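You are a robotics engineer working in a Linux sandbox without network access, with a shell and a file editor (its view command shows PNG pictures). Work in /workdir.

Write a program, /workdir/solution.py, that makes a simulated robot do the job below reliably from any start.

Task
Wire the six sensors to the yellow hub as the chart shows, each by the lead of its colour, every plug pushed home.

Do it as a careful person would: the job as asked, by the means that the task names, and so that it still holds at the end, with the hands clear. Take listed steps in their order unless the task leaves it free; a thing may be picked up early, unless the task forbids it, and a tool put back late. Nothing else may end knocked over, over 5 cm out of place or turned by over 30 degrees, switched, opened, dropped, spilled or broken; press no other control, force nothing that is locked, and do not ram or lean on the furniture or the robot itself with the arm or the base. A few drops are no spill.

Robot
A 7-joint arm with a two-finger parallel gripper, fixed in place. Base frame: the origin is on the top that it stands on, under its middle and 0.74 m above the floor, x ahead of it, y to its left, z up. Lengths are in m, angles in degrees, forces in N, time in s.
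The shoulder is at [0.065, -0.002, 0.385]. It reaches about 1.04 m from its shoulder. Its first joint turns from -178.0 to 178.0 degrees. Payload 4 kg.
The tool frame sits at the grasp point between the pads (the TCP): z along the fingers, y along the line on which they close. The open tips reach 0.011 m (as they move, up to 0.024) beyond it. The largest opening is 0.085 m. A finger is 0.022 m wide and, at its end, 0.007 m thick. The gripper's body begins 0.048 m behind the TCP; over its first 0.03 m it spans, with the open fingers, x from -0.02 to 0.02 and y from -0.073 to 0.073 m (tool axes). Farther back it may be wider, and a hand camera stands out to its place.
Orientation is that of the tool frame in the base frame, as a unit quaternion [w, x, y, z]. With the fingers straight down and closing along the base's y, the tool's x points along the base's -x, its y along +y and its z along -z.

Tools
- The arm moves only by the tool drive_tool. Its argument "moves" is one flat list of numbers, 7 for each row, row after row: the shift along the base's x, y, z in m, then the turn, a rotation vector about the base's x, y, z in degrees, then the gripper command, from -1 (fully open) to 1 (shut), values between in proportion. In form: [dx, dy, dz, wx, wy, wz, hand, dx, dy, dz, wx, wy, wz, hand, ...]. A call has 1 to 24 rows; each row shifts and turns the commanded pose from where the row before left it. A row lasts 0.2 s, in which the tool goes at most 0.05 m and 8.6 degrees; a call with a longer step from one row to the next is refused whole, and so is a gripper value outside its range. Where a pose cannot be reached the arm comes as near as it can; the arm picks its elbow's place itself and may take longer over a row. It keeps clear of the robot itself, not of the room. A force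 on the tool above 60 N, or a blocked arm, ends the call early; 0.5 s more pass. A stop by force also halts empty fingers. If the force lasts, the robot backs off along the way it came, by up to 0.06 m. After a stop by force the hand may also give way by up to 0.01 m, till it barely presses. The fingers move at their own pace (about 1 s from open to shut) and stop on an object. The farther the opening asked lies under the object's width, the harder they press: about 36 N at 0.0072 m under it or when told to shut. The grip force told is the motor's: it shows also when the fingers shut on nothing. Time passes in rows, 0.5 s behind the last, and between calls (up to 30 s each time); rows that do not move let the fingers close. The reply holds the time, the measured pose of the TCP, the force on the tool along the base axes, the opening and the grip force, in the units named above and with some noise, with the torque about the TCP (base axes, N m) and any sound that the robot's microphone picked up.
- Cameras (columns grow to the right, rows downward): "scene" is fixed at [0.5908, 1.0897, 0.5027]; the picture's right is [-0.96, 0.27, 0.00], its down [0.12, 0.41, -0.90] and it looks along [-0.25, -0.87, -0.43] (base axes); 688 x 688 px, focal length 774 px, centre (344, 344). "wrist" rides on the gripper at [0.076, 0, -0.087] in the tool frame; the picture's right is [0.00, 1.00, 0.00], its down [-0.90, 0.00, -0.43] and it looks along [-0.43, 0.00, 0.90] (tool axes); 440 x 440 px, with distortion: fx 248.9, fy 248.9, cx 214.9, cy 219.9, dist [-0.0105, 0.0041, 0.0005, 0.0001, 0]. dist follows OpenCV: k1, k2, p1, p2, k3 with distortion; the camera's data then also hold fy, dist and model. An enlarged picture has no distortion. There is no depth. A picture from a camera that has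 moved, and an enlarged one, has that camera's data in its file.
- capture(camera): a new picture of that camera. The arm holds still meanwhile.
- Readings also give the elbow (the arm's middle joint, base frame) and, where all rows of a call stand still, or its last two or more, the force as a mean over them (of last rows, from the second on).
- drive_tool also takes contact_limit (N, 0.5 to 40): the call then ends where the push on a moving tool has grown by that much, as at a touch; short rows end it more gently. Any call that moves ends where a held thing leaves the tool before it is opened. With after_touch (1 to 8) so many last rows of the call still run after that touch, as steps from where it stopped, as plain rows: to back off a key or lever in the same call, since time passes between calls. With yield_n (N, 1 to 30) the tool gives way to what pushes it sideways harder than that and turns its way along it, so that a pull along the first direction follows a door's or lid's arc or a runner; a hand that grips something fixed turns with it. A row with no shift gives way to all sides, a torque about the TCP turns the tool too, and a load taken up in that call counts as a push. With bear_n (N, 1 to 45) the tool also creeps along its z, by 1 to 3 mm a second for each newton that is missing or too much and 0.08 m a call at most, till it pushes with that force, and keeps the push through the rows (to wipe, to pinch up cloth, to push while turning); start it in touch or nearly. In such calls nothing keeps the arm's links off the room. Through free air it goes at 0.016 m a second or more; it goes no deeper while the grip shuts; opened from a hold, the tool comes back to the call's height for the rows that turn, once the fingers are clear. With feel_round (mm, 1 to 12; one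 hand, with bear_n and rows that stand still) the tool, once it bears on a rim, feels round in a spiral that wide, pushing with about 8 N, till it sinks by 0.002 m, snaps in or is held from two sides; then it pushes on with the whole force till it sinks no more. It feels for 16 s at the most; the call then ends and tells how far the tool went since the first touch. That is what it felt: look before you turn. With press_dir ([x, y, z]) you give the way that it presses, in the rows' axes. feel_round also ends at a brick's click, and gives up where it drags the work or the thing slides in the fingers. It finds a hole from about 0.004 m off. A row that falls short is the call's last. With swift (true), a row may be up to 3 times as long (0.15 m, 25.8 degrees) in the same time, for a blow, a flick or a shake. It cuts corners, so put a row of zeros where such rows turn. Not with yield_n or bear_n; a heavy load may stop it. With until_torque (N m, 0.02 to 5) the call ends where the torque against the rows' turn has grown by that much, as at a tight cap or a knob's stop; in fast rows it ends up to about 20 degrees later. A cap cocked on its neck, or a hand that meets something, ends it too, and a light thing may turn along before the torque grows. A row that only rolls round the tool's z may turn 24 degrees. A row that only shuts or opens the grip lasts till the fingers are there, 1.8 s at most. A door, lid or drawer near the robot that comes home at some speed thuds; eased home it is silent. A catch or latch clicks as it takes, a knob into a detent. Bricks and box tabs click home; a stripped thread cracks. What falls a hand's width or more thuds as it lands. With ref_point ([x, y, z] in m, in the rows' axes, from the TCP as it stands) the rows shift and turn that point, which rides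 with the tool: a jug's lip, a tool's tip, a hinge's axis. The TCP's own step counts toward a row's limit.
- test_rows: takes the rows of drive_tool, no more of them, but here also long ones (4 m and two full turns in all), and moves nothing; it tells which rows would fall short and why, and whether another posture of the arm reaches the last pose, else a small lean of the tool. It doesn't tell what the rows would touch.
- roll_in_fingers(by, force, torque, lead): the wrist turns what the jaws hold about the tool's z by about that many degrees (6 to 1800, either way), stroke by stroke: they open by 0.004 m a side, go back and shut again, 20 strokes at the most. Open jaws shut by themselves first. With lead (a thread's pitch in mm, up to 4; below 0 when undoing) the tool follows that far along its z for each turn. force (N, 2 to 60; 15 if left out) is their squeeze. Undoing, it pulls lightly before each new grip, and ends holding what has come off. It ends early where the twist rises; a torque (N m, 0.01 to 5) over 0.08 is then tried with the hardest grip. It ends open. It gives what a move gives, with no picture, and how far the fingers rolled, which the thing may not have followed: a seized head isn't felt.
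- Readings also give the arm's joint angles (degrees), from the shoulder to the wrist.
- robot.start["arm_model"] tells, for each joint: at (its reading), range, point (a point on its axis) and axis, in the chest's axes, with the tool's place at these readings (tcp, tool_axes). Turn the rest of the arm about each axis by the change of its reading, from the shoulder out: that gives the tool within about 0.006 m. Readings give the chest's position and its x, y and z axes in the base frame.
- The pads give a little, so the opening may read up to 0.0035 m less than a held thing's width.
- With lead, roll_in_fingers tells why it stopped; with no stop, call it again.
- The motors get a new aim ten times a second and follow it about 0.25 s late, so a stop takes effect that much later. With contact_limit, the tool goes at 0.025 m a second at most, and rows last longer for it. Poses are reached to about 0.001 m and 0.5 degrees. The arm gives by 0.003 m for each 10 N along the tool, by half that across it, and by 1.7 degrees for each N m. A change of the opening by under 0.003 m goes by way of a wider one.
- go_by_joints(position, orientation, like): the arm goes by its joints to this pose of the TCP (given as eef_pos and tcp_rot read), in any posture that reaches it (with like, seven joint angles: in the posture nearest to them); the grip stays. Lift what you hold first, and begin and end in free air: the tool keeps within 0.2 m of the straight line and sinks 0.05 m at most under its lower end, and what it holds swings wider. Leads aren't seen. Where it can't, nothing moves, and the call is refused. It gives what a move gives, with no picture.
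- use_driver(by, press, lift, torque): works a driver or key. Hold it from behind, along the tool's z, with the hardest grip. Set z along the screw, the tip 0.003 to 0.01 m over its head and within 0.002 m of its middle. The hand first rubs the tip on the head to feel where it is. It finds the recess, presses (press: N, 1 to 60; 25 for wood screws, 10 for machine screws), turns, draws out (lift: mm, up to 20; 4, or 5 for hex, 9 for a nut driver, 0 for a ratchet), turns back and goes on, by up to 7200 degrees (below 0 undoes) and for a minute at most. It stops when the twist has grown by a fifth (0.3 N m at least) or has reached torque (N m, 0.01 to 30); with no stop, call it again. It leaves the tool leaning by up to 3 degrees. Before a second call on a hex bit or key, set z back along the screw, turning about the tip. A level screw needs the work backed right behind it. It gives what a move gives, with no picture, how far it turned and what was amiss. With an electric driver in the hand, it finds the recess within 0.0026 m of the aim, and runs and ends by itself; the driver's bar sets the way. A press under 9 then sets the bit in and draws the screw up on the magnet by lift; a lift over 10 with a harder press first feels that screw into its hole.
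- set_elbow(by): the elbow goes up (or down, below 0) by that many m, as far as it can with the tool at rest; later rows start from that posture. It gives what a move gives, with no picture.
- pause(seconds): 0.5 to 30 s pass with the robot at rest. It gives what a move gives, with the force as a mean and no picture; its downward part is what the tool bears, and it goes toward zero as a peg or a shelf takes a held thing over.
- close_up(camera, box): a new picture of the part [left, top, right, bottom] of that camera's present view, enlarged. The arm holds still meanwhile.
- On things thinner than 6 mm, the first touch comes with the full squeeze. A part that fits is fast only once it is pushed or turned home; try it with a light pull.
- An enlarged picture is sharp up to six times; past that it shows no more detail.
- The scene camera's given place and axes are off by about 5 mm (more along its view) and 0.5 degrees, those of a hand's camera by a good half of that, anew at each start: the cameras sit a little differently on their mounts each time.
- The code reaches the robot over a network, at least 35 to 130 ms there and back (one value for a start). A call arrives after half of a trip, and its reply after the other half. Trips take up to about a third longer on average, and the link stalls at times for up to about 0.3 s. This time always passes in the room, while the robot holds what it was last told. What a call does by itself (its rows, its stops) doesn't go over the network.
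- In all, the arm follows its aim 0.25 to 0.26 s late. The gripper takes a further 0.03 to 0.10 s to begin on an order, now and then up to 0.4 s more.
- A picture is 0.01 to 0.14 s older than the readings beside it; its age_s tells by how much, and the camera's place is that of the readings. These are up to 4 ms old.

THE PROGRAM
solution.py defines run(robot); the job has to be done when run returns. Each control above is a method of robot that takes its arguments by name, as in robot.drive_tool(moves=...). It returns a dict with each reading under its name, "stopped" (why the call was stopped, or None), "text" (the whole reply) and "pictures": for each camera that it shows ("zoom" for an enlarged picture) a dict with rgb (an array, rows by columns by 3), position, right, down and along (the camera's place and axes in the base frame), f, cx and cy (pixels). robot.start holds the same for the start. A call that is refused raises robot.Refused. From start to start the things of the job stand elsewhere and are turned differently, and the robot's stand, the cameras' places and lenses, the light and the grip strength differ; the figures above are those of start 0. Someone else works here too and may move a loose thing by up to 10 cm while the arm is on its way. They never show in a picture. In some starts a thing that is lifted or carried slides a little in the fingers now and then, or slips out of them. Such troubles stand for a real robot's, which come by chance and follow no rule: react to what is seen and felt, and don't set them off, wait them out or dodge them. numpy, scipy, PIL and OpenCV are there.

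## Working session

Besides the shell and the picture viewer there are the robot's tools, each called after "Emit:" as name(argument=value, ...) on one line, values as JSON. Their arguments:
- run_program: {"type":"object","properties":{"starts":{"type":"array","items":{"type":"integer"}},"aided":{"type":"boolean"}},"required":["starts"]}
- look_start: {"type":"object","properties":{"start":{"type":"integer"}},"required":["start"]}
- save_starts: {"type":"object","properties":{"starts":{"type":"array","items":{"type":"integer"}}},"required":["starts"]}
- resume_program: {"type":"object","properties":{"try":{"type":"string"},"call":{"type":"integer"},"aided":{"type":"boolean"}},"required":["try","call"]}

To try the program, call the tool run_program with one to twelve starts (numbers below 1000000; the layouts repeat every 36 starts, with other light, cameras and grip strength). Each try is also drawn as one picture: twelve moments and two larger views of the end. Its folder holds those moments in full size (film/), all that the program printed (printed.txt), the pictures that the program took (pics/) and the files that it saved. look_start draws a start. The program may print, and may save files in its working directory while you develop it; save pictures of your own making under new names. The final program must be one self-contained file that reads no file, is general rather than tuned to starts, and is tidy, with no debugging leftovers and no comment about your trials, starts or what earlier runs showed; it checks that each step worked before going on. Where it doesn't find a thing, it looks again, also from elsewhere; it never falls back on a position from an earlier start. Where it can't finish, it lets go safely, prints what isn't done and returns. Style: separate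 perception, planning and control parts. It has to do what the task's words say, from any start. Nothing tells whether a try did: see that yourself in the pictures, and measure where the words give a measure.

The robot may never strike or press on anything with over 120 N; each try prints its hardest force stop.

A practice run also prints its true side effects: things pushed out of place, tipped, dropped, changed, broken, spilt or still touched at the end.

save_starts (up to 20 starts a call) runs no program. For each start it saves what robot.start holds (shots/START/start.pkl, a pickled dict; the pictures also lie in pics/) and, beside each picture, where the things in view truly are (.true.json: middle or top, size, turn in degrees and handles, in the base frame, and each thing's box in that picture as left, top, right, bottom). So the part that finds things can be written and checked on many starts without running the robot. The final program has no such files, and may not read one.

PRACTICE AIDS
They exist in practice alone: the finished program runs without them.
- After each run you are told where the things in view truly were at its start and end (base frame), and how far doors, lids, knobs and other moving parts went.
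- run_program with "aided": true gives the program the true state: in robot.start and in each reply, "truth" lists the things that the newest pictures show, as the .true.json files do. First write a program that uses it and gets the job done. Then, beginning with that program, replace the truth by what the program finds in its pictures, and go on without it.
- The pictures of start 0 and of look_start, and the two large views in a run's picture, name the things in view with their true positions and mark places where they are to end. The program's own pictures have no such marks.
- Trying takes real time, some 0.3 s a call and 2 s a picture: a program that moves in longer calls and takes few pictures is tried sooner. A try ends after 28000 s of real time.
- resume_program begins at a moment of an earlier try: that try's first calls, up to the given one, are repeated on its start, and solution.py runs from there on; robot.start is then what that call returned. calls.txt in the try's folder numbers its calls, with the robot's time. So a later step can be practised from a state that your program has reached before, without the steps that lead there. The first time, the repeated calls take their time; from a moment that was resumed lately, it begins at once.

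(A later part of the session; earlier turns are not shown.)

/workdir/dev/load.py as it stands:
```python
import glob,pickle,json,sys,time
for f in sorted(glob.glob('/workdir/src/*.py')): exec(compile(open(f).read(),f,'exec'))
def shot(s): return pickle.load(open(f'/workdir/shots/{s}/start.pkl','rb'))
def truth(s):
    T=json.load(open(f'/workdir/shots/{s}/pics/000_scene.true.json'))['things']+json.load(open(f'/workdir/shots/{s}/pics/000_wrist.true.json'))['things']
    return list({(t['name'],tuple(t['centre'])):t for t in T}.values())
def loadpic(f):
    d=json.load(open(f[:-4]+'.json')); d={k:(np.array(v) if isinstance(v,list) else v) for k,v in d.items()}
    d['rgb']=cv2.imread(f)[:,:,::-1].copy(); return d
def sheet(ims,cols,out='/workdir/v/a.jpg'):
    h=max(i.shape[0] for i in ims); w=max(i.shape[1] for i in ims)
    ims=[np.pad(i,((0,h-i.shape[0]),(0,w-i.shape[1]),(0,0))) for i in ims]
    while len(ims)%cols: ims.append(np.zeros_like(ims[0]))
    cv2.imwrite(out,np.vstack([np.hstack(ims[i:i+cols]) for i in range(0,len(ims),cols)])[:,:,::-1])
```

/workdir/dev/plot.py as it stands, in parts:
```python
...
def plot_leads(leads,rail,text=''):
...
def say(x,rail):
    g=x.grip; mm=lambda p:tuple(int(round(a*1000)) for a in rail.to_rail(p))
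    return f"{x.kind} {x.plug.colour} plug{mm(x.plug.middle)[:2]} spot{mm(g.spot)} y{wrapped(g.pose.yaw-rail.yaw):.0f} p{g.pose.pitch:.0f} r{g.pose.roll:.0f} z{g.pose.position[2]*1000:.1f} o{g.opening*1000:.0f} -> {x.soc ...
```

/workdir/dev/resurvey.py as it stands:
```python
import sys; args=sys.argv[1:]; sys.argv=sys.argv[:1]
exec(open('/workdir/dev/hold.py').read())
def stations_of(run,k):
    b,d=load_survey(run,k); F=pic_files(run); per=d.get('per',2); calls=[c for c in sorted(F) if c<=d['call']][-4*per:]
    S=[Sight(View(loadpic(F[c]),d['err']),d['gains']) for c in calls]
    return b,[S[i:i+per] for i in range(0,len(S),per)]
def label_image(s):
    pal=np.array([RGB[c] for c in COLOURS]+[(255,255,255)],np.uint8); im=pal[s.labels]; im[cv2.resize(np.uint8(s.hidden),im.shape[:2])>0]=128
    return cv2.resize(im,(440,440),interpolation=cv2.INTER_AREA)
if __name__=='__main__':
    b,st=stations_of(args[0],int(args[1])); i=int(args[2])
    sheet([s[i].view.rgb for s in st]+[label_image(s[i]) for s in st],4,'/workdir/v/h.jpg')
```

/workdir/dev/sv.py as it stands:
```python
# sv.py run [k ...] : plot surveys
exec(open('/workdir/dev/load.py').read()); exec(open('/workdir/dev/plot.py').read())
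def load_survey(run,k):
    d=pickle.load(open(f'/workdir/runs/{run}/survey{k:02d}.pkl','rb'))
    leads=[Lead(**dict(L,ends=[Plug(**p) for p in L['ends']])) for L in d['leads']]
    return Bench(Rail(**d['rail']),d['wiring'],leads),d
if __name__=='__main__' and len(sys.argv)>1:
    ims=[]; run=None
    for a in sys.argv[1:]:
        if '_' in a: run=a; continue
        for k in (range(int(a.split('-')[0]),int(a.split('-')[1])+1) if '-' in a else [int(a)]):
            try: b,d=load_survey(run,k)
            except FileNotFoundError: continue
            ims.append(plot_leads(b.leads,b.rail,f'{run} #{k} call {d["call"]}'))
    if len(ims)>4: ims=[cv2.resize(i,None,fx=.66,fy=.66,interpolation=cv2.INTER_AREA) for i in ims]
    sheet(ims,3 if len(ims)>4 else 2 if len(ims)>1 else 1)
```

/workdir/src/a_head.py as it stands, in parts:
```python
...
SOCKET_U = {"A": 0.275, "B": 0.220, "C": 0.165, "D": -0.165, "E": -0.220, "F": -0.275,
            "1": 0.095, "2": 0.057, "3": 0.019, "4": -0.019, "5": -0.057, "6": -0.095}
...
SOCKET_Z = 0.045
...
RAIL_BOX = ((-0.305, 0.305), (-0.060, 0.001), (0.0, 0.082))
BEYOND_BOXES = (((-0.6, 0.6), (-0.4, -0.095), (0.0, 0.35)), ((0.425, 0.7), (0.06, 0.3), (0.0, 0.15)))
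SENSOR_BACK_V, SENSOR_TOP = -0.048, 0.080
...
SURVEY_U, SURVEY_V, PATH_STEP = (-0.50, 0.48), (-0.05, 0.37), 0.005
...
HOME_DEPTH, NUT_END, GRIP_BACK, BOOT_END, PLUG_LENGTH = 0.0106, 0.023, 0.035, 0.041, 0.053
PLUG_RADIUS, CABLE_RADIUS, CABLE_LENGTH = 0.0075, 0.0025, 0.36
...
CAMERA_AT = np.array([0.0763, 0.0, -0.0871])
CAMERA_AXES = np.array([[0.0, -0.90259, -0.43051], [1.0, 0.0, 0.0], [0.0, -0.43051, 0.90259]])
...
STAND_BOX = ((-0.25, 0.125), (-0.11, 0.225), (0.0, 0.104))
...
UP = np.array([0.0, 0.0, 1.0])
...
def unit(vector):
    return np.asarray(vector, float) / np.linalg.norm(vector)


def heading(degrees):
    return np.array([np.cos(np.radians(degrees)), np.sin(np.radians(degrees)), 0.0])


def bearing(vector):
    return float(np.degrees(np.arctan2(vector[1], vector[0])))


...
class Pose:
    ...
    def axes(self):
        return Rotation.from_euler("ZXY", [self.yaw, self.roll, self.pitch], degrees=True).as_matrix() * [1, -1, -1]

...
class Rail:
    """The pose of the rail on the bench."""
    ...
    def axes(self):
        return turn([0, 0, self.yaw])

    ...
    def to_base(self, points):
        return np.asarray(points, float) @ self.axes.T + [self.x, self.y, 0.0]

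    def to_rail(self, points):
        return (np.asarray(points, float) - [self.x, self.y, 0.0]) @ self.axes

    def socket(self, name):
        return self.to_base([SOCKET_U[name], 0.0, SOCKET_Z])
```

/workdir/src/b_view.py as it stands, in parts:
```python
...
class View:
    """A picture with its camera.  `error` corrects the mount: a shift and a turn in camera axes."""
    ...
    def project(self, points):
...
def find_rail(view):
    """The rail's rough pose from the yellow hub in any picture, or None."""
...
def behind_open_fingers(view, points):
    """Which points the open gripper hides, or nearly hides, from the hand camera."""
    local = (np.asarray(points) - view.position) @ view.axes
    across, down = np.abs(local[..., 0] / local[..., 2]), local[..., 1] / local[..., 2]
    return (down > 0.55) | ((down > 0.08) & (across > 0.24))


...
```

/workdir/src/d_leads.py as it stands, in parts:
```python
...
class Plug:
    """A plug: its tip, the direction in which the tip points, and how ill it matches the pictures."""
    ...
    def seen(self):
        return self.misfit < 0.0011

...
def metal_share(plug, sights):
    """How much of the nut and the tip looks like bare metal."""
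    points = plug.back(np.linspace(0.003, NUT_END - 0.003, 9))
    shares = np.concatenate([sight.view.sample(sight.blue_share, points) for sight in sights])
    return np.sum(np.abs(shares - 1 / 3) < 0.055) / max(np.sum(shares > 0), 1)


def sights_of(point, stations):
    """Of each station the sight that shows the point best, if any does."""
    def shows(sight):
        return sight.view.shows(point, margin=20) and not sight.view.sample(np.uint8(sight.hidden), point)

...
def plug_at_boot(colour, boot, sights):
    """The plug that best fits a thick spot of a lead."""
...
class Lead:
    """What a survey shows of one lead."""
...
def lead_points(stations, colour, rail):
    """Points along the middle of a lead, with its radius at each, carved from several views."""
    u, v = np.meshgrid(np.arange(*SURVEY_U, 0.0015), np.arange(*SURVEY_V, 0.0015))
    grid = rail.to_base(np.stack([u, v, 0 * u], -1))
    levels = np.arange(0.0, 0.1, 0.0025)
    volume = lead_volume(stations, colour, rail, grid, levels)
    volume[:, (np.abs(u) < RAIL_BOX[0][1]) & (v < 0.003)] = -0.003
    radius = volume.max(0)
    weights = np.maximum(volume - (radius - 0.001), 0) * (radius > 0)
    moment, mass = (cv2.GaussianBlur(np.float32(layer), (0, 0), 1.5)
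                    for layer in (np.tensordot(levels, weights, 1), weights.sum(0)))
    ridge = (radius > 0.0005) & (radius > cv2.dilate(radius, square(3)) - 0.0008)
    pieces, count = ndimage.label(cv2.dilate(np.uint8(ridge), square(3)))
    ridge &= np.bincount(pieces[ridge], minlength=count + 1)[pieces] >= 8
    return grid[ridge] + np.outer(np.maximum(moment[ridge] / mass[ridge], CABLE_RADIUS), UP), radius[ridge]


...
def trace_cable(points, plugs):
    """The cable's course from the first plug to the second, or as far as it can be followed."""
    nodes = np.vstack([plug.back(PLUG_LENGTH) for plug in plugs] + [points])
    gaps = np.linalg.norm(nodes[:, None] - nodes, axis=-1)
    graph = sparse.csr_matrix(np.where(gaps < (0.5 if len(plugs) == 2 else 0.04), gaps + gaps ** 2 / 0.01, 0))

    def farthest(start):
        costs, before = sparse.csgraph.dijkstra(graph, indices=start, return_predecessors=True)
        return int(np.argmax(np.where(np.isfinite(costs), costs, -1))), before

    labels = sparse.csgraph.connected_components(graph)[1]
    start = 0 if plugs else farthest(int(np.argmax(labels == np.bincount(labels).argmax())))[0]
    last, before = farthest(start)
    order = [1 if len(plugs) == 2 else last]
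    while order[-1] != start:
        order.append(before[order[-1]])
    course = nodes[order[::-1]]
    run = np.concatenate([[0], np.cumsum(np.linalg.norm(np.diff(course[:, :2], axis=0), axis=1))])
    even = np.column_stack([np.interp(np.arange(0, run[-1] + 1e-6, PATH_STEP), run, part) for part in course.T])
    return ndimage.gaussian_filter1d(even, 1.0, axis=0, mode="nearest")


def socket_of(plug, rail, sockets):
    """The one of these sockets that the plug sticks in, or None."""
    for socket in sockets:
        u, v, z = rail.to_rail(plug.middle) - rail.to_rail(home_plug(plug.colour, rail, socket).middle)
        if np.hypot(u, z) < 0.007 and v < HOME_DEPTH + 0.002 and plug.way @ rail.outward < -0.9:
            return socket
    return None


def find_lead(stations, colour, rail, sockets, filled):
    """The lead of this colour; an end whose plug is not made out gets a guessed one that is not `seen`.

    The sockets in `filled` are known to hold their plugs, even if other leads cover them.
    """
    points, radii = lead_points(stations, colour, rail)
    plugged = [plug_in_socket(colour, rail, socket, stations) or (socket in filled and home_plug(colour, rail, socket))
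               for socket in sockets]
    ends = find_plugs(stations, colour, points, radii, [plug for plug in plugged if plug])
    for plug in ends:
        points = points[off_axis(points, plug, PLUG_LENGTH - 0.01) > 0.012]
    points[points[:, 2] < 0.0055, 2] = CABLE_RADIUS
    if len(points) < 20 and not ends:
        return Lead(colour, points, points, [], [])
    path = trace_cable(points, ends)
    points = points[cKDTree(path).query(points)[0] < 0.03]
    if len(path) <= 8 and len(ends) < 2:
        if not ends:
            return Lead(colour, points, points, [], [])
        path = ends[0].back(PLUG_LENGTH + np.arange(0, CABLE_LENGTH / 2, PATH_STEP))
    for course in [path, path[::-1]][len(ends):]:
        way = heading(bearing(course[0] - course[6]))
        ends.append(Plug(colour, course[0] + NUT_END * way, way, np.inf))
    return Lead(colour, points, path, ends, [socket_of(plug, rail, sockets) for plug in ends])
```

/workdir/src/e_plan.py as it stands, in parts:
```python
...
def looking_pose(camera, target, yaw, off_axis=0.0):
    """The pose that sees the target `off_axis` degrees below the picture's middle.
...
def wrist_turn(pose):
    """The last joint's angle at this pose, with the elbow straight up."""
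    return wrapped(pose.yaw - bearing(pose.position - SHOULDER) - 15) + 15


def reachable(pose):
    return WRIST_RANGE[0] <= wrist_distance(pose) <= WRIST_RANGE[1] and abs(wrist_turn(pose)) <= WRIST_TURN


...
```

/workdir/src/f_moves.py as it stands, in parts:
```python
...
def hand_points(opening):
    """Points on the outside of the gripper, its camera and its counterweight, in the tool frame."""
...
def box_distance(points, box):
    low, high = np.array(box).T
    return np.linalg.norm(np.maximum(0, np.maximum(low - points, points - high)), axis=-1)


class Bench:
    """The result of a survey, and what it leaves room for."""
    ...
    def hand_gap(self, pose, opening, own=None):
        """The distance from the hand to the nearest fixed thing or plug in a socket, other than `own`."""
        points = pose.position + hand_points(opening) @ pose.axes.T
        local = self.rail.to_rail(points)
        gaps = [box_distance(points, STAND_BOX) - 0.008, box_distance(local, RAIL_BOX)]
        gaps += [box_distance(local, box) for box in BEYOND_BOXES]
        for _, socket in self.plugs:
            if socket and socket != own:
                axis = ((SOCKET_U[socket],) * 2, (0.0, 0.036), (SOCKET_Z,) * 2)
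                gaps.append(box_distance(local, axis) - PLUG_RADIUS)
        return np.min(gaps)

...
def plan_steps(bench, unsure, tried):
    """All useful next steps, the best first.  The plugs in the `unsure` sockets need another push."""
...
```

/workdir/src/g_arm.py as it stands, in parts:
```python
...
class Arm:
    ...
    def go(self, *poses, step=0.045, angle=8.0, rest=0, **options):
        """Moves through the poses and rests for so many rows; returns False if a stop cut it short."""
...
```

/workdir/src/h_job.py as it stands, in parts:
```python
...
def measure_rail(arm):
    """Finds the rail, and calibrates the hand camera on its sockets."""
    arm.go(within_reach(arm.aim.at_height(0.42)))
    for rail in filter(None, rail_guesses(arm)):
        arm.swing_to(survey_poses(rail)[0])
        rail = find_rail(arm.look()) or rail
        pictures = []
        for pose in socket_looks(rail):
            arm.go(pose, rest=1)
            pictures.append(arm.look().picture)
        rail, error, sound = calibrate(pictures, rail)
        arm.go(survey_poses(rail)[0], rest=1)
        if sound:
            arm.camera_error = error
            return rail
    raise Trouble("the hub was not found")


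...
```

```bash
cd /workdir && cat > dev/t_cal5.py <<'E'
import sys; args=sys.argv[1:]; sys.argv=sys.argv[:1]
exec(open('/workdir/dev/hold.py').read())
np.set_printoptions(suppress=True,linewidth=200,precision=2)
lens=dict(rgb=np.zeros((440,440,3),np.uint8),f=248.9,cx=214.9,cy=219.9)
def pic(p):
    r,d,a=(p.axes@CAMERA_AXES).T; return dict(lens,position=p.position+p.axes@CAMERA_AT,right=r,down=d,along=a)
def poses(rail,looks): return [looking_pose(rail.to_base(c),rail.to_base([u,0,SOCKET_Z]),rail.yaw+90+s,o) for c,u,s,o in looks]
def study(looks,rail,verbose=False):
    P=poses(rail,looks); pics=[pic(p) for p in P]; names=[]
    for q in pics:
        v=View(q); names.append([n for n in SOCKET_U if v.shows(rail.socket(n),15) and not behind_open_fingers(v,rail.socket(n)) and unit(v.position-rail.socket(n))@rail.outward>0.42 and np.linalg.norm(v.position-rail.socket(n))<.36])
    N=len(P); sp=np.array([.003]*3+[.4]*3); ps=np.array([.0002]*3+[.05]*3)
    def res(g):
        r=Rail(*g[:3]); e=g[9:].reshape(N,6)
        return np.concatenate([g[3:9]/sp,(e/ps).ravel()]+[View(q,g[3:9]+x).project([r.socket(n) for n in ns]).ravel()/.15 for q,ns,x in zip(pics,names,e) if ns])
    g=np.array([rail.x,rail.y,rail.yaw,*np.zeros(6+6*N)]); h=np.concatenate([[.001,.001,.1],sp*.1,np.tile(ps,N)])
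    J=np.column_stack([(res(g+d)-res(g))/d.sum() for d in np.diag(h)]); C=np.linalg.inv(J.T@J)[:9,:9]
    tip=(np.array([-.035,0,.0175])-CAMERA_AT)@CAMERA_AXES
    lat=np.zeros(9); lat[3]=1; lat[7]=np.radians(1)*tip[2]; lat[8]=-np.radians(1)*tip[1]
    s=f"sd {np.sqrt(np.diag(C))*[1000,1000,1,1000,1000,1000,1,1,1]} lateral {np.sqrt(lat@C@lat)*1000:.2f} n {[len(n) for n in names]}"
    if verbose:
        b=Bench.__new__(Bench); b.rail=rail; b.plugs=[]
        s+='\n   '+' '.join(f"[{(rail.to_rail(p.position)*1000).round().astype(int)} p{p.pitch:.0f} r{p.roll:.0f} {'ok' if reachable(p) else 'NO'} w{wrist_turn(p):.0f} gap{b.hand_gap(p,.085)*1000:.0f} low{(p.position+hand_points(.085)@p.axes.T)[:,2].min()*1000:.0f}]" for p in P)
    return s
old=[((0.0, 0.15, 0.28), 0.0, 0, 0), ((0.06, 0.15, 0.18), 0.19, 40, -10),((0.0, 0.19, 0.17), 0.0, 0, -14), ((-0.04, 0.15, 0.18), -0.17, -40, -10)]
new=eval(args[0]) if args else []
if __name__=='__main__':
    r=Rail(.47,.19,0)
    print(study(old,r)); print(study(old+new,r))
    rails={}
    for s in range(36):
        q=find_rail(View(shot(s)['pictures']['scene']))
        if q: rails[(round(q.x/.025),round(q.y/.025),round(q.yaw/15)%24)]=q
    print(sorted(rails))
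    pickle.dump(list(rails.values()),open('/workdir/dev/rails.pkl','wb'))
E
python dev/t_cal5.py "[((0.0,0.13,0.22),0.0,-180,-20),((0.0,0.13,0.20),0.0,-90,-10)]"
```

```text
sd [0.51 0.27 0.11 0.38 0.33 0.22 0.08 0.09 0.07] lateral 0.54 n [10, 5, 8, 6]
sd [0.13 0.15 0.05 0.19 0.27 0.14 0.07 0.05 0.04] lateral 0.16 n [10, 5, 8, 6, 7, 6]
[(6, -18, 18), (15, 4, 0), (16, -12, 21), (18, 3, 0), (18, 5, 0), (18, 6, 0), (18, 7, 0), (18, 7, 3), (18, 9, 0), (18, 10, 0), (19, 6, 0), (19, 8, 0), (19, 10, 0), (20, 3, 0), (20, 5, 0), (20, 7, 0), (20, 9, 0), (21, 4, 0), (21, 6, 0), (21, 7, 0), (21, 8, 0), (21, 10, 0), (22, -1, 0), (22, 9, 0)]
```

```bash
cd /workdir && cat > dev/t_cal6.py <<'E'
src=open('/workdir/dev/t_cal5.py').read().split("if __name__=='__main__':")[0]; exec(src)
for r in [Rail(.47,.19,0),Rail(.38,.09,0),Rail(.55,.23,0),Rail(.55,-.02,0),Rail(.445,.148,45),Rail(.43,-.3,-45),Rail(.15,-.45,-90)]:
    print(r, study(new,r,True))
E
python dev/t_cal6.py "[((0.0, 0.15, 0.28), 0.0, 0, 0), ((0.06, 0.15, 0.18), 0.19, 40, -10),((0.0, 0.19, 0.17), 0.0, 0, -14), ((-0.04, 0.15, 0.18), -0.17, -40, -10),((0.0,0.14,0.22),0.0,-90,-10),((0.0,0.14,0.22),0.0,-180,-28)]"
```

```text
Rail(x=0.47, y=0.19, yaw=0) sd [0.14 0.15 0.05 0.19 0.24 0.14 0.06 0.05 0.04] lateral 0.16 n [10, 5, 8, 6, 7, 7]
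   [[  0  64 203] p7 r-0 ok w58 gap109 low178] [[134  63 163] p40 r-1 ok w105 gap60 low136] [[  0  74 163] p45 r-0 ok w57 gap85 low138] [[-114   63  163] p40 r1 ok w10 gap60 low136] [[-50  75 139] p-16 r-39 ok w-36 gap70 low87] [[  0 150 105] p-36 r-0 ok w-130 gap127 low79]
Rail(x=0.38, y=0.09, yaw=0) sd [0.14 0.15 0.05 0.19 0.24 0.14 0.06 0.05 0.04] lateral 0.16 n [10, 5, 8, 6, 7, 7]
   [[  0  64 203] p7 r-0 ok w64 gap109 low178] [[134  63 163] p40 r-1 ok w111 gap60 low136] [[  0  74 163] p45 r-0 ok w63 gap85 low138] [[-114   63  163] p40 r1 ok w13 gap60 low136] [[-50  75 139] p-16 r-39 ok w-31 gap70 low87] [[  0 150 105] p-36 r-0 ok w-127 gap127 low79]
Rail(x=0.55, y=0.23, yaw=0) sd [0.14 0.15 0.05 0.19 0.25 0.14 0.06 0.05 0.04] lateral 0.16 n [10, 5, 8, 6, 7, 7]
   [[  0  64 203] p7 r-0 ok w59 gap109 low178] [[134  63 163] p40 r-1 ok w105 gap60 low136] [[ -2  72 162] p45 r-1 ok w58 gap83 low136] [[-114   63  163] p40 r1 ok w12 gap60 low136] [[-50  75 139] p-16 r-39 ok w-35 gap70 low87] [[ -6 143 106] p-33 r6 ok w-128 gap120 low75]
Rail(x=0.55, y=-0.02, yaw=0) sd [0.14 0.15 0.05 0.19 0.24 0.14 0.06 0.05 0.04] lateral 0.16 n [10, 5, 8, 6, 7, 7]
   [[  0  64 203] p7 r-0 ok w85 gap109 low178] [[134  63 163] p40 r-1 ok w126 gap60 low136] [[  0  74 163] p45 r-0 ok w84 gap85 low138] [[-114   63  163] p40 r1 ok w44 gap60 low136] [[-50  75 139] p-16 r-39 ok w-7 gap70 low87] [[  0 150 105] p-36 r-0 ok w-105 gap127 low79]
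Rail(x=0.445, y=0.148, yaw=45) sd [0.15 0.14 0.05 0.19 0.24 0.14 0.06 0.05 0.04] lateral 0.16 n [10, 5, 8, 6, 7, 7]
   [[  0  64 203] p7 r-0 ok w105 gap109 low178] [[134  63 163] p40 r-1 ok w142 gap60 low136] [[  0  74 163] p45 r-0 ok w104 gap85 low138] [[-114   63  163] p40 r1 ok w72 gap60 low136] [[-41  77 142] p-11 r-38 ok w15 gap73 low91] [[  0 150 105] p-36 r0 ok w-87 gap126 low79]
Rail(x=0.43, y=-0.3, yaw=-45) sd [0.14 0.15 0.05 0.19 0.24 0.14 0.06 0.05 0.04] lateral 0.16 n [10, 5, 8, 6, 7, 7]
   [[  0  64 203] p7 r-0 ok w77 gap109 low178] [[134  63 163] p40 r-1 ok w120 gap60 low136] [[  0  74 163] p45 r0 ok w75 gap85 low138] [[-114   63  163] p40 r1 ok w33 gap60 low136] [[-50  75 139] p-15 r-39 ok w-16 gap70 low87] [[  0 150 105] p-36 r-0 ok w-113 gap127 low79]
Rail(x=0.15, y=-0.45, yaw=-90) sd [0.15 0.14 0.05 0.19 0.24 0.14 0.06 0.05 0.04] lateral 0.16 n [10, 5, 8, 6, 7, 7]
   [[  0  64 203] p7 r-0 ok w71 gap109 low178] [[134  63 163] p40 r-1 ok w115 gap60 low136] [[  0  74 163] p45 r-0 ok w70 gap85 low138] [[-114   63  163] p40 r1 ok w26 gap60 low136] [[-50  75 139] p-16 r-39 ok w-22 gap70 low87] [[  0 150 105] p-36 r0 ok w-118 gap127 low79]
```

View /workdir/v/a.jpg

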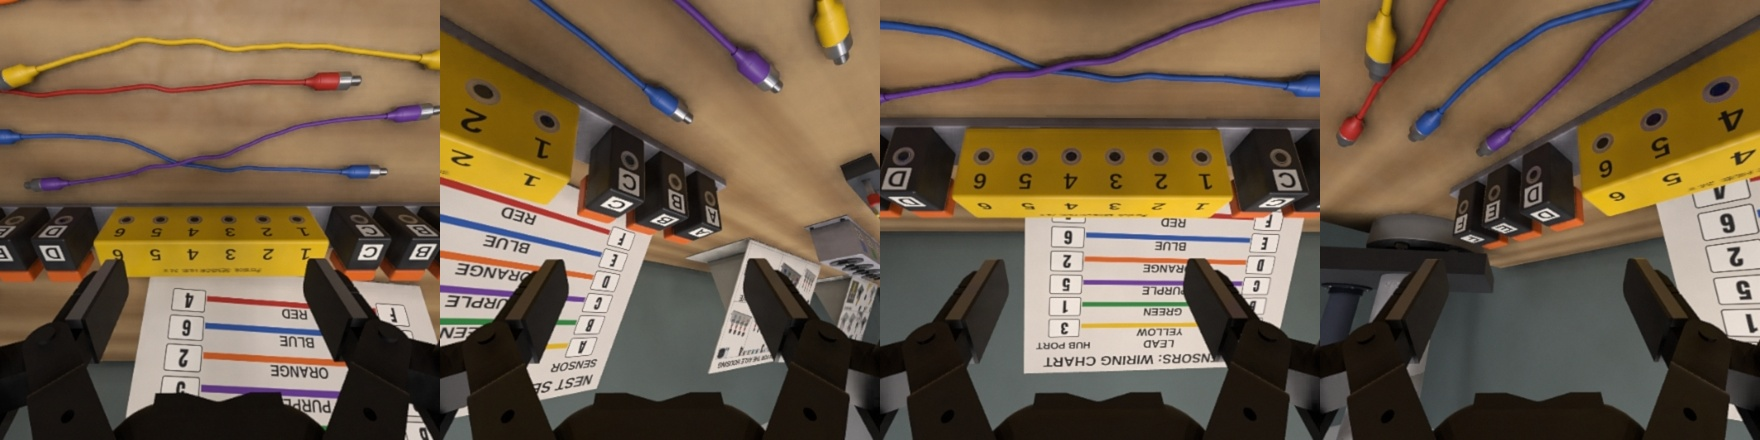

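```bash
cd /workdir && python dev/sv.py 011_start1 14-19 011_start12 14-16 011_start18 9-10 20 && echo ok
```

```text
ok
```

View /workdir/v/a.jpg

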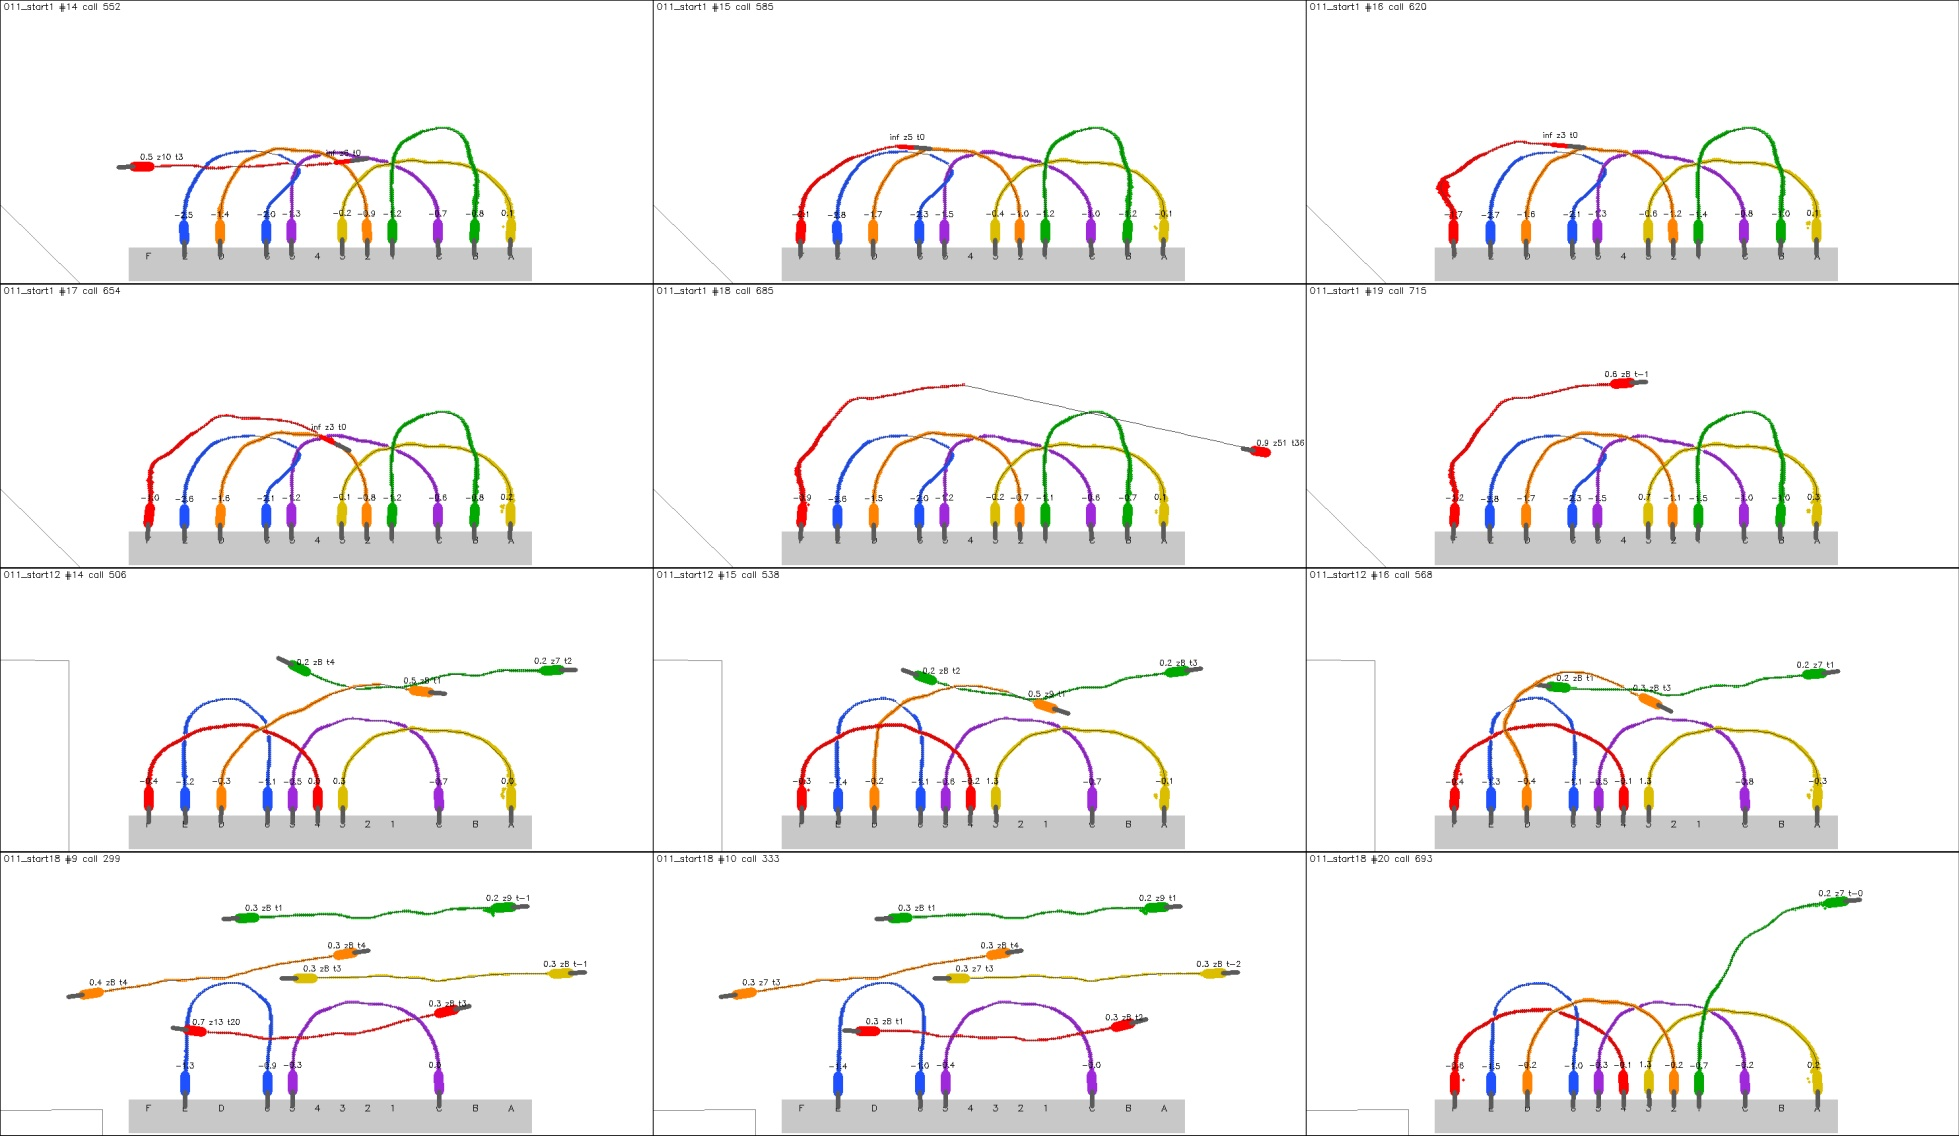

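```bash
cd /workdir && python - <<'E'
import re
def sub(f,a,b,n=1):
    s=open(f).read(); assert s.count(a)>=1,(f,a); open(f,'w').write(s.replace(a,b))
sub('src/e_plan.py','''             ((0.0, 0.19, 0.17), 0.0, 0, -14), ((-0.04, 0.15, 0.18), -0.17, -40, -10)]''',
'''             ((0.0, 0.19, 0.17), 0.0, 0, -14), ((-0.04, 0.15, 0.18), -0.17, -40, -10),
             ((0.0, 0.14, 0.23), 0.0, -90, -10), ((0.0, 0.14, 0.23), 0.0, -180, -28)]''')
sub('src/h_job.py','''            arm.go(pose, rest=1)
            pictures.append''','''            arm.go(pose, rest=5)
            pictures.append''')
sub('src/d_leads.py','''    volume[:, (np.abs(u) < RAIL_BOX[0][1]) & (v < 0.003)] = -0.003
''','''    volume[:, (np.abs(u) < RAIL_BOX[0][1]) & (v < 0.003)] = -0.003
    volume[np.multiply.outer(levels > 0.018, u > TOOL_RACK_BOX[0][0] - 0.035)] = -0.003
''')
sub('src/a_head.py','''BEYOND_BOXES = (((-0.6, 0.6), (-0.4, -0.095), (0.0, 0.35)), ((0.425, 0.7), (0.06, 0.3), (0.0, 0.15)))''',
'''CHART_BOX = ((-0.6, 0.6), (-0.4, -0.095), (0.0, 0.35))
TOOL_RACK_BOX = ((0.425, 0.7), (0.06, 0.3), (0.0, 0.15))''')
sub('src/f_moves.py','''        gaps = [box_distance(points, STAND_BOX) - 0.008, box_distance(local, RAIL_BOX)]
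        gaps += [box_distance(local, box) for box in BEYOND_BOXES]''','''        gaps = [box_distance(points, STAND_BOX) - 0.008]
        gaps += [box_distance(local, box) for box in (RAIL_BOX, CHART_BOX, TOOL_RACK_BOX)]''')
sub('src/d_leads.py','''    graph = sparse.csr_matrix(np.where(gaps < (0.5 if len(plugs) == 2 else 0.04), gaps + gaps ** 2 / 0.01, 0))

    def farthest(start):
        costs, before = sparse.csgraph.dijkstra(graph, indices=start, return_predecessors=True)
        return int(np.argmax(np.where(np.isfinite(costs), costs, -1))), before
''','''    graph = sparse.csr_matrix(np.where(gaps < (np.inf if len(plugs) == 2 else 0.15), gaps + gaps ** 2 / 0.01, 0))

    def farthest(start):
        """The node to which the way leads over the most points, and each node's forerunner on its way."""
        before = sparse.csgraph.dijkstra(graph, indices=start, return_predecessors=True)[1]
        hops = sparse.csgraph.dijkstra(sparse.csgraph.reconstruct_path(graph, before), indices=start, unweighted=True)
        return int(np.argmax(np.where(np.isfinite(hops), hops, -1))), before
''')
s=open('src/d_leads.py').read()
i=s.index("    if len(points) < 20 and not ends:")
s=s[:i]+'''    if len(points) < 20 and not ends:
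        return Lead(colour, points, points, [], [])
    path = trace_cable(points, ends)
    points = points[cKDTree(path).query(points)[0] < 0.03]
    if len(ends) == 1:
        path = continued(path, heading(bearing(path[-1] - path[-7]) if len(path) > 8 else bearing(-ends[0].way)))
    if len(path) <= 8 and not ends:
        return Lead(colour, points, points, [], [])
    for course in [path, path[::-1]][len(ends):]:
        way = heading(bearing(course[0] - course[6]))
        ends.append(Plug(colour, course[0] * [1, 1, 0] + PLUG_RADIUS * UP + PLUG_LENGTH * way, way, np.inf))
    return Lead(colour, points, path, ends, [socket_of(plug, rail, sockets) for plug in ends])


'''
s=s.replace('''def socket_of(plug''','''def continued(path, way):
    """The path, cut or carried on along the way to the length of a cable."""
    count = round(CABLE_LENGTH / PATH_STEP)
    return np.vstack([path, path[-1] + np.outer(np.arange(1, count + 1) * PATH_STEP, way)])[:count + 1]


def socket_of(plug''')
open('src/d_leads.py','w').write(s)
E
cat > dev/t_len.py <<'E'
import sys; sys.argv=sys.argv[:1]
exec(open('/workdir/dev/sv.py').read())
A=[];B=[]
for f in glob.glob('/workdir/runs/011*/survey*.pkl'):
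    b,d=load_survey(f.split('/')[3],int(f[-6:-4]))
    for L in b.leads:
        if L.ends and all(p.seen for p in L.ends): (A if any(L.sockets) else B).append((len(L.path)-1)*5)
print(np.percentile(A,[1,10,50,90,99]),np.percentile(B,[1,10,50,90,99]))
E
python dev/t_len.py
cat > dev/t_resurvey.py <<'E'
# t_resurvey.py RUN:k,k ... : redo surveys with the present code and plot
import sys; todo=sys.argv[1:]; sys.argv=sys.argv[:1]
exec(open('/workdir/dev/resurvey.py').read().split("if __name__")[0])
ims=[]
for a in todo:
    run,ks=a.split(':')
    for k in map(int,ks.split(',')):
        b,st=stations_of(run,k); t=time.time(); filled={s for _,s in b.plugs if s}
        leads=[find_lead(st,c,b.rail,s,filled) for c,s in b.wiring.items()]; t1=time.time()
        B=Bench(b.rail,b.wiring,leads); S=plan_steps(B,set(),[]); seen=set(); print(run,k,f'{t1-t:.1f}s {time.time()-t1:.1f}s')
        for x in S:
            key=(x.kind,x.plug.colour,tuple(x.plug.tip))
            if key not in seen and len(seen)<2: seen.add(key); print('   ',say(x,b.rail))
        ims.append(plot_leads(leads,b.rail,f'{run} #{k}'))
if len(ims)>4: ims=[cv2.resize(i,None,fx=.66,fy=.66,interpolation=cv2.INTER_AREA) for i in ims]
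sheet(ims,3 if len(ims)>4 else 2 if len(ims)>1 else 1)
E
python dev/t_resurvey.py 011_start1:14,15,16,17,18 011_start3:5,7,8 011_start0:33
```

```text
[350. 355. 360. 365. 370.] [360. 360. 365. 375. 380.]
011_start1 14 4.8s 0.2s
    connect red plug(-285, 122) spot(-285, 122, 10) y1 p8 r0 z27.0 o27 -> F y90 r12 cost 5.2
    shift red plug(-285, 122) spot(-285, 122, 10) y1 p0 r-7 z27.0 o27 -> (-275, 163) y1 r-7 cost 7.7
011_start1 15 4.4s 0.0s
    shift red plug(36, 133) spot(-210, 130, 16) y31 p0 r-6 z33.0 o12 -> (-254, 106) y31 r-6 cost 3.5
011_start1 16 4.4s 0.0s
    shift red plug(-10, 132) spot(-200, 154, 6) y-163 p0 r0 z24.0 o17 -> (-248, 140) y-163 r0 cost 3.3
011_start1 17 4.2s 0.1s
    shift red plug(5, 133) spot(-70, 168, 2) y-9 p0 r0 z24.0 o12 -> (-99, 196) y21 r0 cost 1.3
011_start1 18 4.4s 0.1s
    shift red plug(-21, 223) spot(-58, 219, 5) y-175 p0 r0 z24.0 o17 -> (-97, 229) y-175 r0 cost -0.0
011_start3 5 5.5s 0.5s
    connect green plug(-87, 186) spot(-87, 186, 8) y1 p0 r0 z24.6 o27 -> 1 y90 r0 cost -3.0
    shift blue plug(60, 64) spot(60, 64, 8) y176 p0 r0 z24.6 o22 -> (100, 64) y176 r0 cost 10.1
011_start3 7 5.5s 0.6s
    connect blue plug(-334, 174) spot(-334, 174, 8) y-3 p0 r0 z24.6 o27 -> E y90 r0 cost 8.9
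    shift blue plug(25, 68) spot(-11, 75, 2) y168 p0 r0 z24.0 o17 -> (-11, 205) y168 r0 cost 10.1
011_start3 8 5.1s 0.4s
    shift blue plug(65, 63) spot(-7, 88, 2) y159 p0 r0 z24.0 o17 -> (-94, 138) y99 r0 cost 1.5
    rake blue plug(65, 63) spot(65, 63, 8) y90 p0 r0 z39.0 o0 -> (65, 68) y90 r0 cost 2.6
011_start0 33 4.3s 0.1s
    shift red plug(-198, 165) spot(-98, 173, 2) y-7 p0 r-6 z24.9 o12 -> (29, 208) y-37 r-6 cost 2.3
```

View /workdir/v/a.jpg

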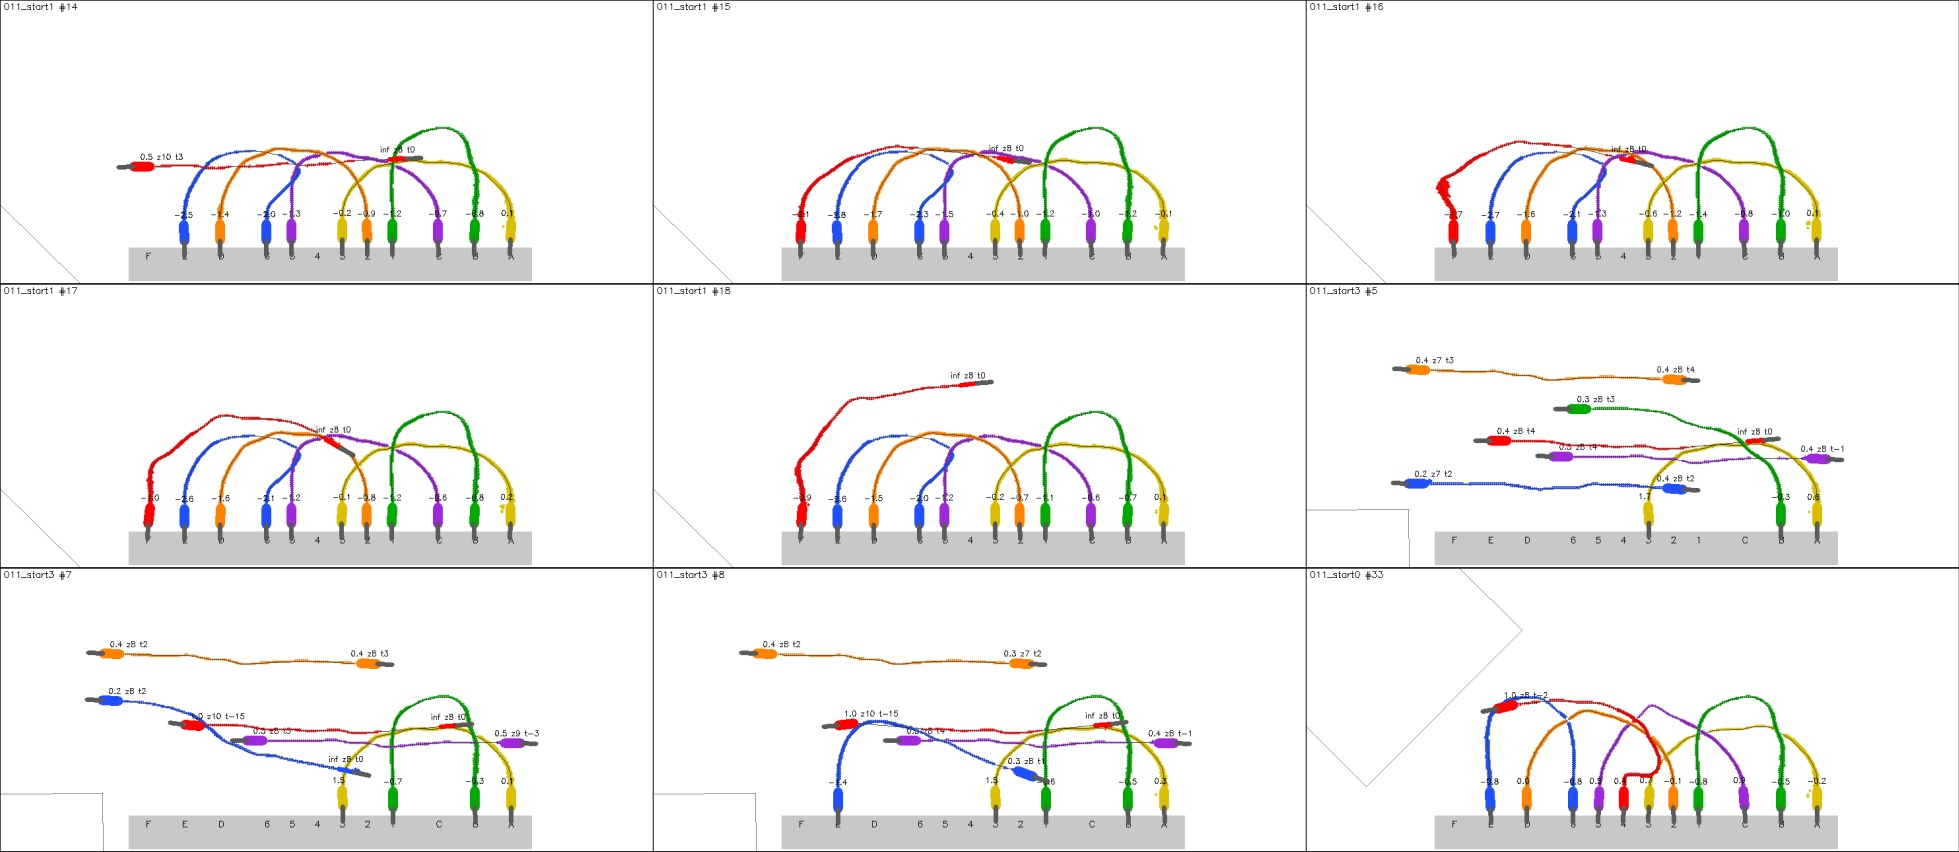

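```bash
cd /workdir && cat > dev/t_x.py <<'E'
import sys; sys.argv=sys.argv[:1]
exec(open('/workdir/dev/resurvey.py').read().split("if __name__")[0])
b,st=stations_of('011_start1',18); rail=b.rail
pts,rad=lead_points(st,'red',rail); P=rail.to_rail(pts); m=(P[:,1]>.2)&(P[:,0]>-.06)
print(np.round(np.column_stack([P[m],rad[m]])*1000,1)[::6])
boot=pts[m][np.argmax(rad[m])]; S=sights_of(boot,st); p=plug_at_boot('red',boot,S); print(len(S),p.misfit,rail.to_rail(p.middle),p.way,metal_share(p,S))
ims=[]
for s in S:
    x,y=s.view.project(boot).astype(int); im=np.pad(s.view.rgb,((60,60),(60,60),(0,0)))[y:y+120,x:x+120]; lab=np.pad(label_image(s),((60,60),(60,60),(0,0)))[y:y+120,x:x+120]
    ims.append(cv2.resize(np.vstack([im,lab]),None,fx=3,fy=3))
sheet(ims,4)
E
python dev/t_x.py
```

```text
[[-59.  218.5   5.7   1.6]
 [-57.5 220.    5.1   1.7]
 [-48.5 220.    6.5   2. ]
 [-39.5 220.    7.8   2. ]
 [-41.  221.5   6.6   1.7]
 [-32.  221.5   8.2   3.7]]
4 0.002065029983638343 [-0.01996026  0.22299817  0.00908286] [-0.38194723  0.44790525 -0.80839174] 0.0
```

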